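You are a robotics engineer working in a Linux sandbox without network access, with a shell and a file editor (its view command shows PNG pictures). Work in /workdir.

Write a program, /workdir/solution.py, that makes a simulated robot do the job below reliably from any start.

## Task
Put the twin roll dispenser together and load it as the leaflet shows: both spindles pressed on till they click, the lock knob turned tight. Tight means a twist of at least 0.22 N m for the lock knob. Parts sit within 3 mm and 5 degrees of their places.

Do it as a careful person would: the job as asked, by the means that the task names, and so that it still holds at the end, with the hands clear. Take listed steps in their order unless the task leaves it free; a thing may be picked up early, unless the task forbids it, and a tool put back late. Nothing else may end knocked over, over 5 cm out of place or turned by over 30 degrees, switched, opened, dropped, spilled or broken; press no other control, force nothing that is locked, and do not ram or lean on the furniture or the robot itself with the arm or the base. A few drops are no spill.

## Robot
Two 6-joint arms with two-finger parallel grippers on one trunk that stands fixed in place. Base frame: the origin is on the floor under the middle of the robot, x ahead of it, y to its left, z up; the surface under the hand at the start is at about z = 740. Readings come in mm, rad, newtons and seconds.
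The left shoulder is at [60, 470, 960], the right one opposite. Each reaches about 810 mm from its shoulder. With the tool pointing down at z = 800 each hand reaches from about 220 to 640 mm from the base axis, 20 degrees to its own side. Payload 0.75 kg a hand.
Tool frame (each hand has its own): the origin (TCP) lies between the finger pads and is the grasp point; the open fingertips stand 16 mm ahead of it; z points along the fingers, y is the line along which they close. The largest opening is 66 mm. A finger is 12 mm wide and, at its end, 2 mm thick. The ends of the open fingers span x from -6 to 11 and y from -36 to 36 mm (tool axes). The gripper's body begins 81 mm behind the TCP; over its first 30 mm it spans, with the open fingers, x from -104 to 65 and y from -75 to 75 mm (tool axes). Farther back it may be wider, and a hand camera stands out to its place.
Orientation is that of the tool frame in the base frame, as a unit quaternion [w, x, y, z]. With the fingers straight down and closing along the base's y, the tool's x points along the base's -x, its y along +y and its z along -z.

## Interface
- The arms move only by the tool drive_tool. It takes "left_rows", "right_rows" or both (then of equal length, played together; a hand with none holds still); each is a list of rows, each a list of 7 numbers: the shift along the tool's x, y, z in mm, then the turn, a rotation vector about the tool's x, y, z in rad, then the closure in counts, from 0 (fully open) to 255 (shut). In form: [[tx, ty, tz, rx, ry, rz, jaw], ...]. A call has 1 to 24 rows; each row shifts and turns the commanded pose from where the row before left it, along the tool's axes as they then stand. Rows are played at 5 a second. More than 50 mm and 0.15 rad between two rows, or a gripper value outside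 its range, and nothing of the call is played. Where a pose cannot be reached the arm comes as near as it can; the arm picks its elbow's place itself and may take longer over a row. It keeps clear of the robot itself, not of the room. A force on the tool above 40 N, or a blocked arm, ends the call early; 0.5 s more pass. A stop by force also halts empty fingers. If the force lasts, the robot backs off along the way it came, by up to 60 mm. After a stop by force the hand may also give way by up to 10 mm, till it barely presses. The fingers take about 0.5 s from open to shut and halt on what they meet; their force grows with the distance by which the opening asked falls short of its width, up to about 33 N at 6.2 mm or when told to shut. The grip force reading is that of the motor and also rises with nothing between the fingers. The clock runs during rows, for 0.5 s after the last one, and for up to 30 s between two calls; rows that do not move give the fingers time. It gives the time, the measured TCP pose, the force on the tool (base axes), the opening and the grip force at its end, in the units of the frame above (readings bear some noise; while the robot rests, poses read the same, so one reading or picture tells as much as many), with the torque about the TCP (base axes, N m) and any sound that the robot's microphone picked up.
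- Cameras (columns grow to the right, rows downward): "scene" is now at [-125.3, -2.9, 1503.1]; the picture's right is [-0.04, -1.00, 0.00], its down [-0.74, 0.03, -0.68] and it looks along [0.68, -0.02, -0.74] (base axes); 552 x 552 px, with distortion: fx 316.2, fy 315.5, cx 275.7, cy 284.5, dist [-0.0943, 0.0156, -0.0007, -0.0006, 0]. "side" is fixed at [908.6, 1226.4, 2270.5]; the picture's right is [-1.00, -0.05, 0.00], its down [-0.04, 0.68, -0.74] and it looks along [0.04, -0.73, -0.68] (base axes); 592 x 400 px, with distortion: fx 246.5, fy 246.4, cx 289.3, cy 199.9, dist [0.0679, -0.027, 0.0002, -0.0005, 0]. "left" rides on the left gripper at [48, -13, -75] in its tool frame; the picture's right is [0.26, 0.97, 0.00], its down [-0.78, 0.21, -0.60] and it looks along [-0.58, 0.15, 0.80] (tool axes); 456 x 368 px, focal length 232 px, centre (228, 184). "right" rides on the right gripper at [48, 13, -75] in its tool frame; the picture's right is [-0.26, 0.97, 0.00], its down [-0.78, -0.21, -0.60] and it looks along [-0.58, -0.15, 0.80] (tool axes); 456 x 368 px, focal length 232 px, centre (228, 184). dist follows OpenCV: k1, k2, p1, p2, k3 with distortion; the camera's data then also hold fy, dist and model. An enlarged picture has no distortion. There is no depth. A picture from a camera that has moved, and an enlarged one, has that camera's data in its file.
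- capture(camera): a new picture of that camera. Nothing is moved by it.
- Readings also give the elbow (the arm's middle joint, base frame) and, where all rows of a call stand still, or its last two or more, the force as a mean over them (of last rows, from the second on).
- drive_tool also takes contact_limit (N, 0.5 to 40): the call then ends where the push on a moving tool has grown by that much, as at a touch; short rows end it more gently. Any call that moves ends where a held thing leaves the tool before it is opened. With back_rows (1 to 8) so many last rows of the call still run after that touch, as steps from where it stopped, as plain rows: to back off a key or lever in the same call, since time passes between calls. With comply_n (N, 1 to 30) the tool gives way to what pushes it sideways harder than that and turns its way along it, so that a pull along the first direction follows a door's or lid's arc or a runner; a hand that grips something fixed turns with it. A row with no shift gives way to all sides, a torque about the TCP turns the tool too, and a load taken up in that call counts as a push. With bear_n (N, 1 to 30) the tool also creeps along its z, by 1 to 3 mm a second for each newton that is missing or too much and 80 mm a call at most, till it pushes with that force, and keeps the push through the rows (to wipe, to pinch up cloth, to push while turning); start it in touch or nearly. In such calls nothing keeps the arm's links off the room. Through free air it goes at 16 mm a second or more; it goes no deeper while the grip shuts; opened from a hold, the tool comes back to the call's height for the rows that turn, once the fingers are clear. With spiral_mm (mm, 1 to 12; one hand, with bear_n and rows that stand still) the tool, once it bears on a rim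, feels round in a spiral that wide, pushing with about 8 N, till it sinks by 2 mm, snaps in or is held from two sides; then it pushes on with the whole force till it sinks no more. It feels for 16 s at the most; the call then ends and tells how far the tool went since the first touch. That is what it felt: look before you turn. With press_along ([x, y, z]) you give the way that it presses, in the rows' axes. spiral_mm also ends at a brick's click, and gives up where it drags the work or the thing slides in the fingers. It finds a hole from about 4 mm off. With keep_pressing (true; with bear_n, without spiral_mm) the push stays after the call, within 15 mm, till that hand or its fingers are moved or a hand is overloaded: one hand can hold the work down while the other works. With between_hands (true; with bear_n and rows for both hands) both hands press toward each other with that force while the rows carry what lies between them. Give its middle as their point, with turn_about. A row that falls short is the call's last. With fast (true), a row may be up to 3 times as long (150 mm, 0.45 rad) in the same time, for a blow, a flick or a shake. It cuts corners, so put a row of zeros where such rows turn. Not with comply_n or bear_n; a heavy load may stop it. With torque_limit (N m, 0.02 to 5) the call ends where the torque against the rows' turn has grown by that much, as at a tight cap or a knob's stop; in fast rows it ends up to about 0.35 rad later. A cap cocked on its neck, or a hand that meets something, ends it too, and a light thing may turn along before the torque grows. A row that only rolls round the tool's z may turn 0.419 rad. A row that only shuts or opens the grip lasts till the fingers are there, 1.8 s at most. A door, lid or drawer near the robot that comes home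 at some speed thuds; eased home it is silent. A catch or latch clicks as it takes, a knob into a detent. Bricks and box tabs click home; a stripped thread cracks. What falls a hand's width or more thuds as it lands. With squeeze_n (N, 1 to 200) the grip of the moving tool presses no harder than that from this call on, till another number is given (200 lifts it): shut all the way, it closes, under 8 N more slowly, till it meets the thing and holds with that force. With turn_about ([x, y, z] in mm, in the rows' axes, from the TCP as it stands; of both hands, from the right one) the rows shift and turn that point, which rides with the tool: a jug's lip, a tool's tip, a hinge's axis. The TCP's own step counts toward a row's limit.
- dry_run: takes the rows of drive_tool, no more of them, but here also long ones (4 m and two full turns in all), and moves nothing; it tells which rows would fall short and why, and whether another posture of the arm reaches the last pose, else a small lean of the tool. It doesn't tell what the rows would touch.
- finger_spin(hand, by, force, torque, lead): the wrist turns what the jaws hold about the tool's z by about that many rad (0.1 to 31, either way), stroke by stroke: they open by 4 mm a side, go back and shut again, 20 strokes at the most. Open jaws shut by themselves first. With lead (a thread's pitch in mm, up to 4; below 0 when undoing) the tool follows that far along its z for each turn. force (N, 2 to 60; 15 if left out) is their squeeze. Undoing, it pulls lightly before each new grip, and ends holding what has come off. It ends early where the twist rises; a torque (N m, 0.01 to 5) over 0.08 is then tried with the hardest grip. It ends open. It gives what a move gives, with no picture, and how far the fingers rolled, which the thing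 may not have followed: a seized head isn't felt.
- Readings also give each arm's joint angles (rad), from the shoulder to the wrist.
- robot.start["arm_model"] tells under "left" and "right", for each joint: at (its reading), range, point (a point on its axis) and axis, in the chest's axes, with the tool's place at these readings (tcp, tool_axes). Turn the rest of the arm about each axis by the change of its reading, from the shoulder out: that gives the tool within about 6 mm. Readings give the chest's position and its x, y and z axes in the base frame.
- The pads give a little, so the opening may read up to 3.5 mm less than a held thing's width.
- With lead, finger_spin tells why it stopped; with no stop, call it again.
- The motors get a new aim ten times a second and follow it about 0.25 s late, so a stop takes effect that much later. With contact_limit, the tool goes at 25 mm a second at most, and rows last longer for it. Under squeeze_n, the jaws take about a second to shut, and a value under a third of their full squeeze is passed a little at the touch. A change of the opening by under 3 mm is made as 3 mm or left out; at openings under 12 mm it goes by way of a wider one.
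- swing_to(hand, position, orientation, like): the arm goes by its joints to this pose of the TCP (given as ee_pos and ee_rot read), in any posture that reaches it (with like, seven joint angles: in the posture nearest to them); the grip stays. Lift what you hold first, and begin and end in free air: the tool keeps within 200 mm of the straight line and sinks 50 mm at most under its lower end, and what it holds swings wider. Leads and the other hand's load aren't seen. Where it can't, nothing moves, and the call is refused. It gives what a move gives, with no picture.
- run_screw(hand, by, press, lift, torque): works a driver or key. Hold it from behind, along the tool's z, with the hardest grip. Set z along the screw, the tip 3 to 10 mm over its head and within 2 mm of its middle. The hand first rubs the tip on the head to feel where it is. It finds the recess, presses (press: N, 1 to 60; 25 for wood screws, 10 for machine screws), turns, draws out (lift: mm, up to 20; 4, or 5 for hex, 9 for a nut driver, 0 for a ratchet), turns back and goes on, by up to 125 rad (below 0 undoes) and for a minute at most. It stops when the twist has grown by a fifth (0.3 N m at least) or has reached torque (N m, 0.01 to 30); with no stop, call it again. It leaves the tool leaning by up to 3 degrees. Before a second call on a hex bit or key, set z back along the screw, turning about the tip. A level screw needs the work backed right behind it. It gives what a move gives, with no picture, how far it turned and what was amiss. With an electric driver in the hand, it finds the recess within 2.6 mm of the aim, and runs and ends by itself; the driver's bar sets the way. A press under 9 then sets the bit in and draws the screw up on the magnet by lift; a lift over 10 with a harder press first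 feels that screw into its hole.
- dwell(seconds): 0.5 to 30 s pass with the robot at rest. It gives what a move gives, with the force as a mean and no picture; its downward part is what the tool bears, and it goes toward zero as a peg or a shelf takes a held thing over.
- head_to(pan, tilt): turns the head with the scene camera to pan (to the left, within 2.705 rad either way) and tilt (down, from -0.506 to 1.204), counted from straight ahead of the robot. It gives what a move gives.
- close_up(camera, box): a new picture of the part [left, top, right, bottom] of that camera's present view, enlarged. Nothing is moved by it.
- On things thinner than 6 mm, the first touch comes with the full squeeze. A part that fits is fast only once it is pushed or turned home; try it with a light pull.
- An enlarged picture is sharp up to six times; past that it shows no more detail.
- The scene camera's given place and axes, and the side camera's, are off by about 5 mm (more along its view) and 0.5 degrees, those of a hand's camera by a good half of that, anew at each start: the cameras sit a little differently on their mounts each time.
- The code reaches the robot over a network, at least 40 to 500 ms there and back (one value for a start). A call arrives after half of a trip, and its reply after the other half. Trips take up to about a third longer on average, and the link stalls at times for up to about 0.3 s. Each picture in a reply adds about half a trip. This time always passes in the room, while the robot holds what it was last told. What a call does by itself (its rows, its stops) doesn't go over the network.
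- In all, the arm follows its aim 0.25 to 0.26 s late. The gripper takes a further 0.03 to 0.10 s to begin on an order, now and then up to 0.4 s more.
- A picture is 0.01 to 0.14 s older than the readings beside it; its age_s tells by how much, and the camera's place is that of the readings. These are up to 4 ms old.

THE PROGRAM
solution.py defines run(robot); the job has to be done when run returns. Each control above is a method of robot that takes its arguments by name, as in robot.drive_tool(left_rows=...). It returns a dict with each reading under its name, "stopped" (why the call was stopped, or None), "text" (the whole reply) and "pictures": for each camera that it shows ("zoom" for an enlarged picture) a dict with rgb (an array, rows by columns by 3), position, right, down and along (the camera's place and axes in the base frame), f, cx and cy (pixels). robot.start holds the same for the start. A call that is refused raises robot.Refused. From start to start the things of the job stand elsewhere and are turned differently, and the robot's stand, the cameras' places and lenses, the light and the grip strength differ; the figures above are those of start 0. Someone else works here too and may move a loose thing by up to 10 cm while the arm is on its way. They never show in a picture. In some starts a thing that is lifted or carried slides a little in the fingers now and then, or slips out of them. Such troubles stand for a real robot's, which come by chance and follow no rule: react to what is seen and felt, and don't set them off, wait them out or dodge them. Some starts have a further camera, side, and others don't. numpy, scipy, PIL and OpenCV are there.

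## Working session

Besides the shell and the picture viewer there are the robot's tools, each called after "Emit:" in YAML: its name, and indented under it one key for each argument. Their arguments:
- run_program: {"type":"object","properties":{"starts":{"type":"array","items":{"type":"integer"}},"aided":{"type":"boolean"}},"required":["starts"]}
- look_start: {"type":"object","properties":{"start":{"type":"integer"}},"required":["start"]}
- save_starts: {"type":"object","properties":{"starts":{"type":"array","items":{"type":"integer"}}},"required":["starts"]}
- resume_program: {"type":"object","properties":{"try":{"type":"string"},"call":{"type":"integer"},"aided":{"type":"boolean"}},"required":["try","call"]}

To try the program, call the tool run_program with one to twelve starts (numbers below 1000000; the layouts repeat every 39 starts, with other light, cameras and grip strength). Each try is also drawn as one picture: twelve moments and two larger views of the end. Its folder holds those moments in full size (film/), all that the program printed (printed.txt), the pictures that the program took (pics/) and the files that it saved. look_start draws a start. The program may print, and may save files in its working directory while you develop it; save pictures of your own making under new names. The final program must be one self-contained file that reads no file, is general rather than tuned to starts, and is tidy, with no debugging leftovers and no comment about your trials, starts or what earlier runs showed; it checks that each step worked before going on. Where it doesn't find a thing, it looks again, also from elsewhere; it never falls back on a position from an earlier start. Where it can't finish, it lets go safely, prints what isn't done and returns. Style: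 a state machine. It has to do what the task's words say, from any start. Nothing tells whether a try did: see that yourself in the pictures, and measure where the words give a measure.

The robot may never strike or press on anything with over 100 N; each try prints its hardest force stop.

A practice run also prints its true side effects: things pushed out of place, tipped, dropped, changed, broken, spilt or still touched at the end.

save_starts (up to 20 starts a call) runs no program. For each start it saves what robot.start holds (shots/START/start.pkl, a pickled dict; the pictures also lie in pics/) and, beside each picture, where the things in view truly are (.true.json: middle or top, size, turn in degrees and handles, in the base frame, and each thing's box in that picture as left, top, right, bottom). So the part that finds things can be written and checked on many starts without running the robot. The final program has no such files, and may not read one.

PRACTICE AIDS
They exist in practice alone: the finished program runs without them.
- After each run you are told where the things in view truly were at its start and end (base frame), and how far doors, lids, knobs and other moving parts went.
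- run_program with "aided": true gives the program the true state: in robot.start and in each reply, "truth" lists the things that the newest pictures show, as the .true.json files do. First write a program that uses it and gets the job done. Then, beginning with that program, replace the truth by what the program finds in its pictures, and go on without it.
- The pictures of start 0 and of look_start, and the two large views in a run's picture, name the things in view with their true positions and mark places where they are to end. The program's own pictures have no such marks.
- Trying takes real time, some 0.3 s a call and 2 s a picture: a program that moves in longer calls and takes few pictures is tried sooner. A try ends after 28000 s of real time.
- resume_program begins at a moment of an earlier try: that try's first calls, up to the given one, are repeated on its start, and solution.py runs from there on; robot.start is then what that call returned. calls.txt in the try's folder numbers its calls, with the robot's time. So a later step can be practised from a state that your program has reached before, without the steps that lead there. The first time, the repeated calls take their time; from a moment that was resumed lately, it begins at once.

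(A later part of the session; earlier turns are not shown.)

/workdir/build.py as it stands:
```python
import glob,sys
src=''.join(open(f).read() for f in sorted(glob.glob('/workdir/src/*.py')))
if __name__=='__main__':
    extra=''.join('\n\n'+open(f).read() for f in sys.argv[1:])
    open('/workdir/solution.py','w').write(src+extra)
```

```bash
cd /workdir && cat src/30_hand* src/50_bench*
```

```text
# -------------------------------------------------------------------- hands

class Trouble(Exception):
    """A move did not go as planned; the job takes stock before it goes on."""


def joint_loads(side, q, load):
    """Torques (N m) that the arm's weight and a load (kg) put on the joints."""
    links = link_poses(side, q)
    masses = ((1, 0.8, (42, 0, 210)), (2, 0.6, (0, 0, 150)), (4, 0.9, (0, 0, 90)), (5, load, (0, 0, HAND)))
    torques = np.zeros(np.shape(q))
    for joint, axis in ((1, Y), (2, Y), (3, Z), (4, Y)):
        link = links[joint]
        direction = link[..., :3, axis] * (SIDES[side] if axis == Z else 1)
        for carrier, mass, centre in masses:
            if carrier >= joint:
                arm = carry(links[carrier], np.array([centre]))[..., 0, :] - link[..., :3, 3]
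                torques[..., joint] -= 0.00981 * mass * np.cross(direction, arm)[..., 2]
    return torques


def burden(side, q, load):
    """How hard a shoulder works to raise the arm with a load; at about 11 it may stall."""
    return joint_loads(side, q, load / 1.6)[..., 1]


def between(start, end, steps):
    """Poses along the straight way from one pose to another, without the first."""
    spin = as_step(inverse(start) @ end)[3:]
    return np.array([make_pose(start[:3, :3] @ cv2.Rodrigues(spin * t)[0],
                               start[:3, 3] + t * (end[:3, 3] - start[:3, 3]))
                     for t in np.arange(1, steps + 1) / steps])


class Hand:
    """One arm with its gripper, steered to true poses in spite of its soft joints.

    A joint rests short of its command by a sag that grows with its torque and by
    a band of friction on the side that it came from. The commands lead by both,
    and what is left over is learnt from move to move.
    """

    SAG = np.array([0, 2.8, 2.6, 3.0, 3.0, 0]) / 1000
    BAND = np.array([1.0, 3.0, 2.0, 1.2, 1.5, 1.5]) / 1000
    BAND_PER_TORQUE = np.array([0, 1.25, 1.2, 0, 0, 0]) / 1000
    OPENING = 66.0
    ROLL_RANGE = 2.7

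    def __init__(self, rig, side):
        self.rig, self.side = rig, side
        self.read(rig.robot.start)
        self.command = self.read_pose
        self.ways, self.extra_sag, self.extra_band = np.zeros((3, 6))
        self.jaw, self.load = 0, 0.0

    def read(self, reply):
        w, x, y, z = reply[self.side + "_ee_rot"]
        self.read_pose = make_pose(Rotation.from_quat([x, y, z, w]).as_matrix(), reply[self.side + "_ee_pos"])
        self.q = joints_for(self.side, self.read_pose)
        if np.isnan(self.q).any():
            self.q = np.delete(reply[self.side + "_joint angles"], 2)
        self.width = reply[self.side + "_grip_width"]
        self.forces = np.array(reply.get(self.side + "_mean force", reply[self.side + "_ft_force"]))
        self.twist = reply[self.side + "_wrist_torque"][2]

    @property
    def pose(self):
        return self.rig.calibration.tool(self.side, self.q)

    @property
    def rolled(self):
        """How far the wrist is turned about the tool's z axis."""
        return SIDES[self.side] * self.q[5]

    def bodies(self, camera):
        """What of this arm may hide things from a camera."""
        bodies = [(self.pose @ pose, solid) for pose, solid in gripper_bodies(self.width)]
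        if camera == self.side:
            return bodies[:2]
        return bodies + [(link, ARM_LINK) for link in link_poses(self.side, self.q)[1:3]]

    def wrists(self, poses):
        """Where the wrist is for some tool poses, from the shoulder."""
        wrists = inverse(self.rig.calibration.mount[self.side]) @ poses @ shift(z=-HAND)
        return wrists[..., :3, 3] - shoulder(self.side)

    def joints(self, poses, stretch=602.0):
        """Joint readings for true poses, as near as the arm comes.

        It draws in to keep the wrist within a stretch of the shoulder; at the wrist's limit the tool leans.
        """
        wrist = self.wrists(poses)
        spare = np.sqrt(np.maximum(stretch ** 2 - wrist[..., 2] ** 2, 0)) - length(wrist[..., :2])
        inward = np.minimum(spare, 0)[..., None] * unit(wrist[..., :2])
        q = self.rig.calibration.joints(self.side, shift(inward[..., 0], inward[..., 1]) @ poses)
        q[..., 4] = np.minimum(q[..., 4], JOINT_HIGH[4] + 0.07)
        return q

    def commands(self, path, push=0.0):
        """Commanded poses that take the joints along a path, with some downward push (N) to spare."""
        ways = []
        for step in np.diff(np.vstack([self.q, path]), axis=0):
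            self.ways = np.where(abs(step) > 1e-3, np.sign(step), self.ways)
            ways.append(self.ways)
        torques = joint_loads(self.side, path, self.load - push / 9.81)
        band = self.BAND + self.BAND_PER_TORQUE * abs(torques) + self.extra_band
        return tool_pose(self.side, path - self.SAG * torques + self.extra_sag + np.array(ways) * band)

    def learn(self, target):
        miss = np.clip(target - self.q, -0.012, 0.012)
        self.extra_sag = np.clip(self.extra_sag + 0.6 * miss, -0.03, 0.03)
        self.extra_band = np.clip(self.extra_band + 0.08 * miss * self.ways, -self.BAND, 2 * self.BAND)

    def drive(self, rows, **options):
        """Play rows of six numbers at the present jaw; gives the last reply."""
        rows = [[*map(float, row), self.jaw] for row in rows]
        for first in range(0, len(rows), 24):
            reply = self.rig.act("drive_tool", **{self.side + "_rows": rows[first:first + 24]}, **options)
            if reply["stopped"]:
                self.command = self.read_pose
                break
        return reply

    def follow(self, poses, push=None, restarts=3):
        """Take the tool through true poses: with a push where it may touch, else through free air.

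        With a straight elbow the joints' friction reads as a large force, and the shoulder may stall.
        So there it goes slowly, and where it is stopped with no force left at rest, it starts again.
        """
        path, rows = self.joints(poses), []
        if length(path[-1] - self.q) > 0.5:
            self.extra_sag /= 2
        for command, elbow in zip(self.commands(path, push or 0.0), path[:, 2]):
            step = as_step(inverse(self.command) @ command)
            pace = np.interp(elbow, (0.7, 1.4), (0.15, 1)) if push is None else 1
            parts = int(max(length(step[:3]) / 48, length(step[3:]) / 0.145) / pace) + 1
            for pose in between(self.command, command, parts):
                rows.append(as_step(inverse(self.command) @ pose))
                self.command = pose
        reply = self.drive(rows + [np.zeros(6)] * 2)
        if push is None:
            stalled = re.search("passed its limit|was blocked", str(reply["stopped"])) and length(self.forces) < 18
            if stalled and restarts and (self.q[2] < 0.9 or burden(self.side, self.q, self.load) > 10):
                reached = length(path - self.q).argmin()
                return self.follow(poses[min(reached + 1, len(poses) - 1):], None, restarts - 1)
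            if reply["stopped"]:
                raise Trouble(f"the {self.side} hand was stopped: {reply['stopped']}")
            if length(self.pose[:3, 3] - poses[-1, :3, 3]) > 30:
                self.command = self.read_pose
                raise Trouble(f"the {self.side} hand did not get to its aim")
            self.learn(path[-1])
        return reply

    def go(self, pose, pace=20.0, push=None):
        """Move straight to a true pose, by pace mm a row at most."""
        step = as_step(inverse(self.pose) @ pose)
        steps = int(max(length(step[:3]) / pace, length(step[3:]) / 0.1)) + 2
        return self.follow(between(self.pose, pose, steps), push)

    def settle(self, pose, tolerance=0.6, point=(0, 0, 0)):
        """Go to a pose and correct until a point of the tool is within the tolerance, or it bears on something."""
        point = np.array([point], float)
        for _ in range(5):
            miss = (carry(pose, point) - carry(self.pose, point))[0]
            if length(as_step(inverse(self.pose) @ pose)[3:]) > 0.008:
                self.go(pose)
            elif length(miss * [1, 1, 0.4]) > tolerance and (self.forces[2] < 8 or miss[2] > 0):
                self.go(shift(*miss) @ self.pose)
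            else:
                break

    def bear_down(self, force):
        """Push down on what is held until the force shows."""
        rest = shift(z=-2) @ self.pose
        for push in range(force, force + 30, 6):
            if self.forces[2] < force:
                self.go(rest, push=push)

    def roll(self, angle, pace, **options):
        """Turn the wrist alone, by pace rad a row at most."""
        rows = int(abs(angle) / pace) + 1
        self.command = self.command @ turn(Z, angle)
        return self.drive([[0, 0, 0, 0, 0, angle / rows]] * rows + [np.zeros(6)] * 2, **options)

    def swing(self, q):
        """Go by the joints to a posture."""
        self.command = self.commands(np.array([q]))[0]
        x, y, z, w = Rotation.from_matrix(self.command[:3, :3]).as_quat()
        reply = self.rig.act("swing_to", hand=self.side, position=self.command[:3, 3].tolist(),
                             orientation=[w, x, y, z], like=np.insert(q, 2, 0).tolist())
        if reply["stopped"]:
            self.command = self.read_pose
            raise Trouble(f"the {self.side} arm was stopped: {reply['stopped']}")

    def counts(self, width):
        return int(round(255 * (1 - width / self.OPENING)))

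    def open(self, width, **options):
        self.jaw = self.counts(width)
        return self.drive([np.zeros(6)] * 2, **options)


class Rig:
    """The robot with its calibration: both hands and the cameras."""

    def __init__(self, robot):
        self.robot, self.calibration, self.clicked = robot, Calibration(), False
        self.hands = {side: Hand(self, side) for side in SIDES}
        self.lenses = {camera: dict(robot.start["pictures"][camera]) for camera in ("scene", *SIDES)}
        self.gains = {camera: white_balance(View(camera, picture, picture_pose(picture)))
                      for camera, picture in self.lenses.items()}
        self.mounts = {side: inverse(hand.read_pose) @ picture_pose(self.lenses[side])
                       for side, hand in self.hands.items()}

    def call(self, control, **arguments):
        try:
            reply = getattr(self.robot, control)(**arguments)
        except self.robot.Refused as refusal:
            raise Trouble(f"{control} was refused: {refusal}") from None
        self.clicked |= bool(re.search(r"heard: .*snap", reply["text"]))
        return reply

    def act(self, control, **arguments):
        reply = self.call(control, **arguments)
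        for hand in self.hands.values():
            hand.read(reply)
        return reply

    def camera_pose(self, camera, picture=None):
        """True pose of a camera, now or when it took a picture."""
        if camera == "scene":
            return self.calibration.camera_pose(camera, picture_pose(picture or self.lenses[camera]))
        hand = self.hands[camera]
        given = picture_pose(picture) if picture else hand.read_pose @ self.mounts[camera]
        return self.calibration.camera_pose(camera, given, hand.q)

    def picture(self, camera, points=None):
        """A hand camera's whole picture, or any camera's enlarged one around some points."""
        if points is None:
            return self.balanced(camera, self.call("capture", camera=camera)["pictures"][camera])
        lens = self.lenses[camera]
        size = np.array(lens["rgb"].shape[1::-1])
        local = carry(inverse(self.camera_pose(camera)), np.asarray(points, float))
        local[:, 2] = np.maximum(local[:, 2], 0.58 * length(local[:, :2]))
        matrix = np.array([[lens["f"], 0, lens["cx"]], [0, lens.get("fy", lens["f"]), lens["cy"]], [0, 0, 1]])
        pixels = cv2.projectPoints(local, np.zeros(3), np.zeros(3), matrix,
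                                   np.array(lens.get("dist", np.zeros(5))))[0][:, 0]
        low, high = np.clip(pixels.min(0), 0, size), np.clip(pixels.max(0), 0, size)
        if (high - low).min() < 1:
            return None
        extent = size * np.clip(((high - low) / size).max(), 0.17, 1)
        corner = np.clip((low + high - extent) / 2, 0, size - extent)
        box = np.round(np.r_[corner, corner + extent]).astype(int).tolist()
        return self.balanced(camera, self.call("close_up", camera=camera, box=box)["pictures"]["zoom"])

    def balanced(self, camera, picture):
        return {**picture, "rgb": np.uint8(np.rint(picture["rgb"][..., :3] * self.gains[camera]))}

    def view(self, camera, points=None):
        picture = self.picture(camera, points)
        return picture and View(camera, picture, self.camera_pose(camera, picture))


# -------------------------------------------------------------------- bench

IN_BLOCK = [(inverse(SHUTTER.rests[0]), BLOCK.solids[0])]
IN_SLOT = np.array([6, 0.7, 0, 0.02, 0.003, 0.01])
PARTS = (COVER, ROLL, ROLL, SHUTTER, PLATE, SPINDLE, SPINDLE, RING, RING, KNOB)
CELL = 3.0


def disc(radius):
    return cv2.getStructuringElement(cv2.MORPH_ELLIPSE, (2 * int(radius) + 1,) * 2)


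class Relief:
    """Heights over the bench, widened by a margin."""

    SHAPE = tuple(int(size / CELL) for size in BenchMap.SHAPE)

    def __init__(self, ground, bodies, margin):
        heights = ground
        for pose, solid in bodies:
            points = carry(pose, solid.points)
            layer = np.zeros_like(heights)
            hull = cv2.convexHull(np.int32(16 * self.cells(points)[:, ::-1]))
            heights = np.maximum(heights, cv2.fillConvexPoly(layer, hull, float(points[:, 2].max()), shift=4))
        self.heights, self.margin = cv2.dilate(heights, disc(margin / CELL)), margin

    @staticmethod
    def cells(points):
        return (points[..., :2] - BenchMap.ORIGIN) / CELL

    @classmethod
    def places(cls):
        return np.moveaxis(np.indices(cls.SHAPE), 0, -1) * CELL + BenchMap.ORIGIN

    @classmethod
    def lookup(cls, grid, points):
        cells = np.clip(np.rint(cls.cells(points)).astype(int), 0, np.subtract(cls.SHAPE, 1))
        return grid[cells[..., 0], cells[..., 1]]

    def depth(self, poses, points):
        """For each pose, how deep the deepest of the points that it carries lies under the relief."""
        depths = [np.zeros(0)]
        for first in range(0, len(poses), 200):
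            carried = carry(poses[first:first + 200], points)
            depths.append((self.lookup(self.heights, carried) - carried[..., 2]).max(-1))
        return np.concatenate(depths)


# The heights of the robot's own deck, and the same with the gap that the robot keeps to it.
PLATFORM = np.float32(840 * (Relief.places()[..., 0] < 176))
KEEP_OUT = Relief(np.float32(850 * (Relief.places()[..., 0] < 190)), [], 0)


class Bench:
    """What stands where: the parts, the block, and the heights of all else."""

    def __init__(self):
        self.things, self.dropped = [], set()
        self.ground = np.full(Relief.SHAPE, TABLE, np.float32)
        self.top = np.zeros(Relief.SHAPE, bool)
        self.bare = np.zeros(Relief.SHAPE, bool)

    def all(self, shape):
        return [thing for thing in self.things if thing.shape is shape]

    def one(self, shape):
        return next(iter(self.all(shape)), None)

    def loose(self, shape):
        return [thing for thing in self.all(shape) if not isinstance(thing.carrier, Thing)]

    def astray(self, thing):
        """Whether a thing lies loose on the plate."""
        plate = self.one(PLATE)
        return bool(plate) and thing.shape not in (PLATE, BLOCK) and not thing.carrier and overlap(thing, plate)

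    def others(self, thing):
        """Everything but a thing and what rides on it."""
        return [other for other in self.things if thing not in (other, other.carrier)]

    def with_riders(self, thing):
        return bodies_of(other for other in self.things if thing in (other, other.carrier))

    def mass(self, thing):
        return sum(other.shape.mass for other in self.things if thing in (other, other.carrier))

    def drop(self, thing):
        """Take a thing to have fallen off its carrier onto the bench below; over the plate it has to be found anew."""
        self.dropped.add(thing.shape)
        thing.put_on(None)
        rest = thing.shape.rests[0]
        thing.pose = shift(*thing.pose[:2, 3], TABLE) @ turn(Z, heading(thing.pose @ inverse(rest))) @ rest
        if self.astray(thing):
            self.things.remove(thing)

    def relief(self, margin, *without):
        standing = [thing for thing in self.things if not isinstance(thing.carrier, Hand)
                    and thing not in without and thing.carrier not in without]
        return Relief(np.maximum(self.ground, PLATFORM), bodies_of(standing), margin)

    def missing(self):
        shapes = list(PARTS)
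        for thing in self.things:
            if thing.shape in shapes:
                shapes.remove(thing.shape)
        return shapes

    def outline_top(self, view):
        """Find the bench's near and side edges in the map, around the large patches that have just the wood's tone."""
        x, y = np.moveaxis(Relief.places(), -1, 0)
        rgb = sample(view, cv2.blur(view.rgb, (5, 5)), np.dstack([x, y, np.full(x.shape, TABLE)]))
        wood = (abs(tones(rgb) - np.median(tones(rgb)[looks_wooden(rgb)], 0)) < (0.07, 0.105, 0.7)).all(2) & (x < 700)
        _, patches = cv2.connectedComponents(cv2.morphologyEx(np.uint8(wood), cv2.MORPH_OPEN, disc(1)))
        wood = (patches > 0) & (np.bincount(patches.ravel())[patches] * CELL ** 2 > 70000)
        along, across = x[wood.sum(1) * CELL > 500], y[:, wood.sum(0) * CELL > 90]
        if not along.size:
            raise Trouble("the bench does not show")
        self.top = (x > along.min() + 3) & (y > across.min() + 10) & (y < across.max() - 10)

    def region(self, view):
        """Pixels of a view in which parts may show."""
        rays = view.rays(np.moveaxis(np.indices(view.size[::-1]), 0, -1)[..., ::-1])
        spots = hit_level(view.eye, rays, TABLE + 15)
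        return Relief.lookup(self.top, spots + (15, 0, 0)) & (rays[..., 2] < -0.3) & (spots[..., 0] < 830)

    def map_the_rest(self, view):
        """Note where the bench is bare, and how high anything unknown may be.

        What is hidden counts as bare if no part is missing and nothing unknown stands near it.
        """
        wood = sum(view.colours[key] for key in ("wood", "shade", BLOCK)) > 0.4
        known = cv2.dilate(silhouette(view, view.robot + bodies_of(self.things)), disc(6)) > 0
        strange = cv2.morphologyEx(np.uint8(~wood & ~known & view.rgb.any(2)), cv2.MORPH_OPEN, disc(7))
        maybe = cv2.morphologyEx(np.uint8(strange | known), cv2.MORPH_CLOSE, disc(12))
        places = np.dstack([Relief.places(), np.full(Relief.SHAPE, TABLE)])
        standing = (sample(view, strange, places) > 0) & self.top
        hidden = sample(view, np.uint8(known), places) > 0
        if not self.missing():
            hidden &= cv2.dilate(np.uint8(standing), disc(100 / CELL)) > 0
        self.bare = ~standing & self.top & (self.bare | ~hidden)
        for thing in self.things:
            if not isinstance(thing.carrier, Hand):
                self.bare |= Relief(np.zeros_like(self.ground), thing.bodies, 9).heights > 0
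        ground = np.full(Relief.SHAPE, TABLE, np.float32)
        for height in range(20, 320, 20):
            ground[standing] = TABLE + height
            standing &= sample(view, maybe, places + [0, 0, height]) > 0
        self.ground = np.where(hidden & ~self.bare, np.maximum(self.ground, ground), ground)

    def hiding(self, thing):
        return bodies_of(other for other in self.things if other is not thing)

    def mark(self, thing):
        """What shows best where a thing stands: the cover once it is on the plate, else the thing itself."""
        return next((cover for cover in self.all(COVER) if cover.carrier is thing), thing)

    def track(self, thing, views, enough=SURE):
        """Refit a standing thing if that is sure enough; gives how sure it is to be there, or None if it is hidden."""
        before = thing.pose
        if thing.shape is SHUTTER:
            if not self.astray(thing):
                block = self.one(BLOCK)
                fit(block, views, self.hiding(block), ON_BENCH / 4, reaches=(5, 3, 2))
                middle = block.pose @ SHUTTER.rests[0]
                thing.pose = middle @ shift((inverse(middle) @ before)[0, 3])
            score = judge(thing, views, self.hiding(thing), IN_SLOT, frame=thing.pose)
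        elif self.astray(thing) and thing.shape is not KNOB:
            score = judge(thing, views, self.hiding(thing), ASTRAY / 2)
        else:
            mark = self.mark(thing)
            seen = Thing(mark.shape, mark.pose)
            score = judge(seen, views, self.hiding(mark))
            if score and mark.shape is PLATE:
                # The plate's near edge allows a second, poorer fit a little beyond the true one.
                nearer = Thing(PLATE, shift(-2.5) @ seen.pose)
                if (other := judge(nearer, views, self.hiding(mark), reaches=(2, 1.5)) or 0) > score + 0.02:
                    score, seen = other, nearer
            thing.pose = seen.pose @ inverse(mark.pose) @ before
        if score is None or score < enough:
            thing.pose = before
        return score

    def reorient(self, thing, views):
        """Turn a thing by half if the views suit that better; gives by how much they favour the way it then has."""
        ways = [Thing(thing.shape, thing.pose), half_turn(thing)]
        scores = [judge(way, views, self.hiding(thing)) or 0 for way in ways]
        if scores[1] > max(scores[0], SURE) + 0.02:
            thing.pose = half_turn(thing).pose
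        return abs(scores[0] - scores[1]) * (max(scores) > SURE)

    def find_rest(self, thing, views):
        """Set a thing that has fallen to the way of resting that the views suit best."""
        shape, ways = thing.shape, [Thing(thing.shape, thing.pose)]
        ground = shift(*thing.middle[:2], thing.points[:, 2].min())
        for rest in shape.rests + shape.tumbles:
            yaws = np.arange(0, 2 * np.pi if lies(rest) else shape.period, 0.53)
            ways += [Thing(shape, pose) for pose in ground @ turn(Z, yaws) @ rest]
        scores = [judge(way, views, self.hiding(thing)) or 0 for way in ways]
        if max(scores) > max(scores[0] + 0.03, SURE):
            thing.pose = ways[np.argmax(scores)].pose

    def find_over(self, part, views, highest):
        """A part as it shows on the plate, where it is taken to be or caught up to some height above; else None."""
        fits, flat = [], part.shape is SHUTTER
        for height, tilt in itertools.product(np.arange(0, highest, 9), (0, -10, 10) if flat else (0,)):
            seen = Thing(part.shape, shift(z=height) @ part.pose @ turn(Y, tilt * DEG))
            score = judge(seen, views, self.hiding(part), ON_PEG * (1, 1, 1, 1 + 3 * flat, 1, 1), frame=seen.pose)
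            fits.append(((score or 0) - 0.1 * bool(height or tilt), seen))
        score, seen = max(fits, key=lambda entry: entry[0])
        return seen if score > 0.35 else None

    def update(self, view):
        """Bring all that is known up to date with a map of the bench."""
        for thing in [thing for thing in self.things if not thing.carrier and thing.shape is not BLOCK]:
            score = self.track(thing, [view])
            if score is None:
                continue
            if thing.shape is PLATE:
                self.find_plate_again(view, score)
            elif score < SURE or thing.shape in (COVER, SPINDLE) and self.better_fit(thing, view, score):
                self.things.remove(thing)
            elif thing.shape is SPINDLE and thing.mishaps:
                self.reorient(thing, [view])
        self.search(view)
        self.map_the_rest(view)

    def better_fit(self, thing, view, score):
        """A long thing that was shifted lengthwise still half fits its old place; gives a much better fit, or None."""
        mark = self.mark(thing)
        riders = bodies_of(other for other in self.things if other.carrier is mark)
        return score < PLAIN and find(view, mark.shape, mark.shape.rests, self.others(thing), self.region(view),
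                                      [(inverse(mark.pose) @ pose, solid) for pose, solid in riders],
                                      least=max(score + 0.12, SURE))

    def find_plate_again(self, view, score):
        """If the plate was shifted, find it with all that is on it."""
        plate = self.one(PLATE)
        mark, found = self.mark(plate), self.better_fit(plate, view, score)
        if found:
            if self.mass(plate) > PLATE.mass and abs(wrap(heading(found.pose) - heading(mark.pose))) > np.pi / 2:
                found = half_turn(found)
            plate.pose = shift(z=mark.pose[2, 3] - TABLE) @ found.pose @ inverse(mark.pose) @ plate.pose
            self.track(plate, [view])
        elif score < FAINT:
            raise Trouble("the back plate does not show")

    def search(self, view):
        """Look in a view for the parts that are missing."""
        region = self.region(view)
        for shape in self.missing():
            tray = self.one(PLATE) and self.mark(self.one(PLATE)) if shape in self.dropped - {SHUTTER} else None
            thing = (find(view, shape, shape.rests, self.things, region, IN_BLOCK if shape is SHUTTER else (), tray)
                     or tray and find(view, shape, shape.tumbles, self.things, region, (), tray))
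            if thing and shape is SHUTTER:
                self.things = self.others(self.one(BLOCK)) if self.one(BLOCK) else self.things
                self.things.append(Thing(BLOCK, thing.pose @ IN_BLOCK[0][0]))
                thing.companions = []
            if thing:
                self.things.append(thing)
```

```bash
cd /workdir && cat src/40_shapes*; cat an85.py; cat replay.py
```

```text
# ------------------------------------------------------------------- shapes

class Solid:
    """A convex body, given by its corners."""

    def __init__(self, points):
        hull = ConvexHull(points)
        self.points = hull.points[hull.vertices]
        self.faces = np.unique(hull.equations.round(3), axis=0)
        self.middle = self.points.mean(0)
        self.radius = length(self.points - self.middle).max()

    def entry(self, eye, rays):
        """How far each unit ray from the eye goes before it enters; inf if it misses or starts inside."""
        entry = np.full(len(rays), np.inf)
        near = length(np.cross(rays, self.middle - eye)) < self.radius
        if near.any() and (self.faces @ np.r_[eye, 1]).max() > 0:
            rate = rays[near] @ self.faces[:, :3].T + 1e-9
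            crossing = -(self.faces @ np.r_[eye, 1]) / rate
            enter = np.where(rate < 0, crossing, 0).max(1)
            entry[near] = np.where(enter < np.where(rate > 0, crossing, np.inf).min(1), enter, np.inf)
        return entry


def circle(radius, z, x=0.0, y=0.0, sides=36):
    angle = np.arange(sides) * 2 * np.pi / sides
    return np.c_[x + radius * np.cos(angle), y + radius * np.sin(angle), np.full(sides, z)]


def box(xs, ys, zs):
    return Solid(list(itertools.product(xs, ys, zs)))


def lathe(*profile, x=0.0, sides=36):
    """A round body through the (radius, z) points of a profile."""
    return Solid(np.vstack([circle(radius, z, x, sides=sides) for radius, z in profile]))


def rounded(half_x, half_y, *profile, xs=(-1, 1), ys=(-1, 1)):
    """A body over some corners of a rectangle, rounded off by the (radius, z) points of a profile."""
    return Solid(np.vstack([circle(radius, z, i * half_x, j * half_y, 16)
                            for i in xs for j in ys for radius, z in profile]))


def rectangle(xs, ys, z):
    return np.array([[xs[i], ys[j], z] for i, j in ((0, 0), (1, 0), (1, 1), (0, 1))], float)


def along_loop(loop, spacing):
    """Points spaced along a closed polygon, and its direction at each."""
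    sides = np.roll(loop, -1, 0) - loop
    ends = np.cumsum(length(sides))
    count = int(ends[-1] / spacing) + 4
    places = (np.arange(count) + 0.5) * ends[-1] / count
    side = np.searchsorted(ends, places)
    direction = unit(sides)[side]
    return loop[side] + sides[side] - direction * (ends[side] - places)[:, None], direction


UPRIGHT = np.eye(4)


@dataclass(eq=False)
class Shape:
    """A kind of thing, with its origin in the middle of its underside.

    holes are the mouths of dark openings, counterclockwise as seen from outside;
    period is the turn about z after which it looks the same (0 if it is round);
    rests are the ways in which it stands or lies on the bench, and tumbles those that only a fall leads to.
    """
    name: str
    solids: list
    holes: list = field(default_factory=list)
    period: float = 0.0
    mass: float = 0.03
    rests: tuple = (UPRIGHT,)
    tumbles: tuple = ()

    def __post_init__(self):
        self.points = np.vstack([solid.points for solid in self.solids])
        self.low, self.high = self.points.min(0), self.points.max(0)
        self.middle = (self.low + self.high) / 2


PEG_X, FLOOR, ROOF, POST_TOP = 64.0, 4.0, 119.0, 143.0
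SLOT = np.array([46.0, -61.5, FLOOR])
LYING = shift(-52, 0, 18) @ turn(Y, np.pi / 2)
PLATE_RIM = ((5.2, 0), (7, 3), (7, 13.7))
COVER_WALL = ((7, 0), (7, 113), (5, 115))

PLATE = Shape(
    "back plate",
    [box((-118, 118), (-66, 66), (1, FLOOR)), box((7, 85), (-67, -56), (FLOOR, 17.6)),
     *(rounded(121, 69, *PLATE_RIM, **{axis: (side,)}) for axis in ("xs", "ys") for side in (-1, 1)),
     lathe((6, FLOOR), (6, 114), sides=16), lathe((3.8, 114), (3.8, POST_TOP), sides=16),
     *(lathe((6, FLOOR), (6, 20), x=x, sides=16) for x in (-PEG_X, PEG_X))],
    [rectangle((10, 82), (-63.8, -59.0), 17.6)], period=2 * np.pi, mass=0.27)
SPINDLE = Shape(
    "spindle", [lathe((18.1, 0), (18.1, 95.5), (13, 104))], [circle(7.3, 0)[::-1]], mass=0.08,
    rests=(LYING, UPRIGHT, shift(z=104) @ turn(Y, np.pi)))
RING = Shape("brake ring", [lathe((28, 0), (28, 9.3), (27, 10))], [circle(18.8, 9.3)], mass=0.02)
ROLL = Shape("roll", [lathe((23, 0), (52, 4), (52, 94.5), (23, 98), sides=48)], [circle(22.6, 98)], mass=0.12)
SHUTTER = Shape("shutter", [box((-35.5, 35.5), (-2, 2), (0, 90))], period=np.pi, rests=(shift(z=8),))
BLOCK = Shape("slotted block", [box((-45, 45), (-25, 25), (0, 28))], period=np.pi)
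COVER = Shape(
    "cover",
    [rounded(117, 65, (7, 97), *COVER_WALL[1:]), rounded(117, 65, *COVER_WALL, ys=(1,)),
     *(rounded(117, 65, *COVER_WALL, xs=(side,)) for side in (-1, 1)),
     *(box((side * 82, side * 117), (-72, -69), (0, 97)) for side in (-1, 1)), lathe((21, 115), (21, 131))],
    [circle(4.5, 131)], period=2 * np.pi, mass=0.25)
KNOB = Shape(
    "lock knob",
    [Solid([[17.9 * np.cos(a), 17.9 * np.sin(a), z] for z in (8, 21.4)
            for a in np.add.outer(np.arange(6) * 60, (-7, 7)).ravel() * DEG]), lathe((9, 0), (9, 8))],
    [circle(4.4, 21.4), circle(4.4, 0)[::-1]], period=np.pi / 3, mass=0.02,
    tumbles=(shift(-10.7, 0, 18) @ turn(Y, 90 * DEG), shift(-7.2, 0, 6.1) @ turn(Y, 42 * DEG),
             shift(z=21.4) @ turn(Y, np.pi)))

# A finger as it stands when shut, by its x range and thickness at some z; then the gripper's body.
FINGER = Solid([[x, y, z] for z, xs, thickness in ((16, (-2, 10), 2), (-29, (-10, 23), 21), (-81, (-22, 34), 21))
                for x in xs for y in (0, thickness)])
GRIPPER = (box((-25, 35), (-75, 75), (-110, -81)), box((-35, 35), (-32, 32), (-235, -105)),
           box((-112, -62), (-24, 24), (-150, -95)), box((-62, -35), (-24, 24), (-150, -115)),
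           box((42, 68), (-26, 26), (-96, -68)))
ARM_LINK = box((-35, 35), (-35, 35), (-30, 330))
DECK = box((60, 183), (-520, 520), (830, 840))


def gripper_bodies(width):
    """Poses in the tool frame and solids of a gripper that is open by this width."""
    fingers = [(np.diag([1, side, 1, 1]) @ shift(y=width / 2), FINGER) for side in (-1, 1)]
    return fingers + [(UPRIGHT, solid) for solid in GRIPPER]


def skin(bodies, spacing):
    """Points spread over the outsides of some bodies."""
    points = []
    for pose, solid in bodies:
        low, high = solid.points.min(0), solid.points.max(0)
        counts = np.ceil((high - low) / spacing).astype(int) + 1
        grid = np.stack(np.meshgrid(*map(np.linspace, low, high, counts)), -1).reshape(-1, 3)
        depth = (grid @ solid.faces[:, :3].T + solid.faces[:, 3]).max(1)
        points.append(carry(pose, np.vstack([solid.points, grid[(depth < 0.5) & (depth > -0.7 * spacing)]])))
    return np.vstack(points)


class Thing:
    """A shape at a pose. With a carrier (a hand or the plate) it rides along with that.

    companions are bodies, in the thing's own frame, that always go with it and hide parts of it.
    """

    def __init__(self, shape, pose, companions=()):
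        self.shape, self.local, self.carrier, self.companions = shape, pose, None, list(companions)
        self.mishaps, self.oriented = 0, shape is not COVER

    @property
    def pose(self):
        return self.local if self.carrier is None else self.carrier.pose @ self.local

    @pose.setter
    def pose(self, pose):
        self.local = pose if self.carrier is None else inverse(self.carrier.pose) @ pose

    def put_on(self, carrier):
        pose, self.carrier = self.pose, carrier
        self.pose = pose

    @property
    def middle(self):
        return carry(self.pose, self.shape.middle[None])[0]

    @property
    def points(self):
        return carry(self.pose, self.shape.points)

    @property
    def bodies(self):
        pose = self.pose
        return [(pose, solid) for solid in self.shape.solids]


def bodies_of(things):
    return [body for thing in things for body in thing.bodies]
from replay import *
R=Rep(76,322); J=R.J; B=J.bench
B.update(R.map(66)); print([(t.shape.name,t.middle.round()) for t in B.things])
B.things=[t for t in B.things if t.shape in (COVER,SHUTTER,BLOCK,PLATE)]
P=J.plate
for s in J.seats[:6]:
    t=Thing(s.shape,P.pose@s.pose); t.put_on(P); B.things.append(t); s.part=t
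M=R.map(460); v=J.prepare(R.view(464))
best=[]
for x in range(340,400,6):
  for y in range(-90,-30,6):
    P.pose=shift(x,y,TABLE)@turn(Z,0); sc=judge(P,[M],B.hiding(P)); best.append((sc or 0,P.pose))
sc,P.pose=max(best,key=lambda e:e[0]); print(sc,P.middle,heading(P.pose)/DEG)
print('track',B.track(P,[v]),P.middle,heading(P.pose)/DEG)
for s in J.seats[4:6]:
    part=s.part; print('roll',part.middle)
    for h in np.arange(0,106,9):
        seen=Thing(ROLL,shift(z=h)@part.pose); sc=judge(seen,[v],B.hiding(part),ON_PEG,frame=seen.pose); print('  ',h,round(sc or 0,2),seen.middle-part.middle,round(lean(seen.pose)/DEG,1))
cv2.imwrite('tmp/a.png',overlay(v,B.things,[],2)[...,::-1]); pickle.dump(P.pose,open('tmp/p322.pkl','wb'))
import build,sys,json,glob,tools,pickle,os; exec(build.src); exec(open('/workdir/viz.py').read())
np.set_printoptions(precision=2,suppress=True,linewidth=200)
class Rep:
    def __init__(s,run,k):
        s.d='/workdir/runs/%03d_start%d/pics/'%(run,k)
        class F: Refused=Exception; start=tools.load(k)
        s.J=Job(F); s.rig=s.J.rig; s.files=sorted(glob.glob(s.d+'*.png'),key=lambda f:int(os.path.basename(f).split('_')[0]))
        c='/workdir/tmp/cal_%d_%d.pkl'%(run,k)
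        if os.path.exists(c): s.rig.calibration.adopt(pickle.load(open(c,'rb')))
        else:
            fs=s.files[4:34]; tiles=[s.pic(f)[1] for f in fs[:10]]; given=picture_pose(tiles[0]); grain=BenchMap([View('scene',t,given) for t in tiles])
            for f in fs[10:]:
                side,p=s.pic(f); v=View(side,p,picture_pose(p))
                if m:=grain.locate(v): s.rig.calibration.add(v,picture_pose(p),joints_for(side,picture_pose(p)@inverse(s.rig.mounts[side])),m,given)
            s.rig.calibration.solve(given); pickle.dump(s.rig.calibration.values,open(c,'wb'))
        for h in s.rig.hands.values(): h.q=PARKED.copy()
    def pic(s,f,cam=None):
        if isinstance(f,int): f=glob.glob(s.d+'%03d_*.png'%f)[0]
        p=json.load(open(f[:-3]+'json')); p['rgb']=tools.im(f); name=f[:-4].split('_')[-1]
        cam=cam or (name if name!='zoom' else 'scene')
        return cam,s.rig.balanced(cam,p)
    def view(s,n,cam=None):
        cam,p=s.pic(n,cam)
        if cam!='scene': s.rig.hands[cam].q=joints_for(cam,picture_pose(p)@inverse(s.rig.mounts[cam]))
        return View(cam,p,s.rig.camera_pose(cam,p))
    def map(s,n):
        v=BenchMap([s.view(n+i) for i in range(4)]).view
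        if not s.J.bench.top.any(): s.J.bench.outline_top(v)
        return s.J.prepare(v)
__all__=[k for k in globals() if not k.startswith('__')]
```

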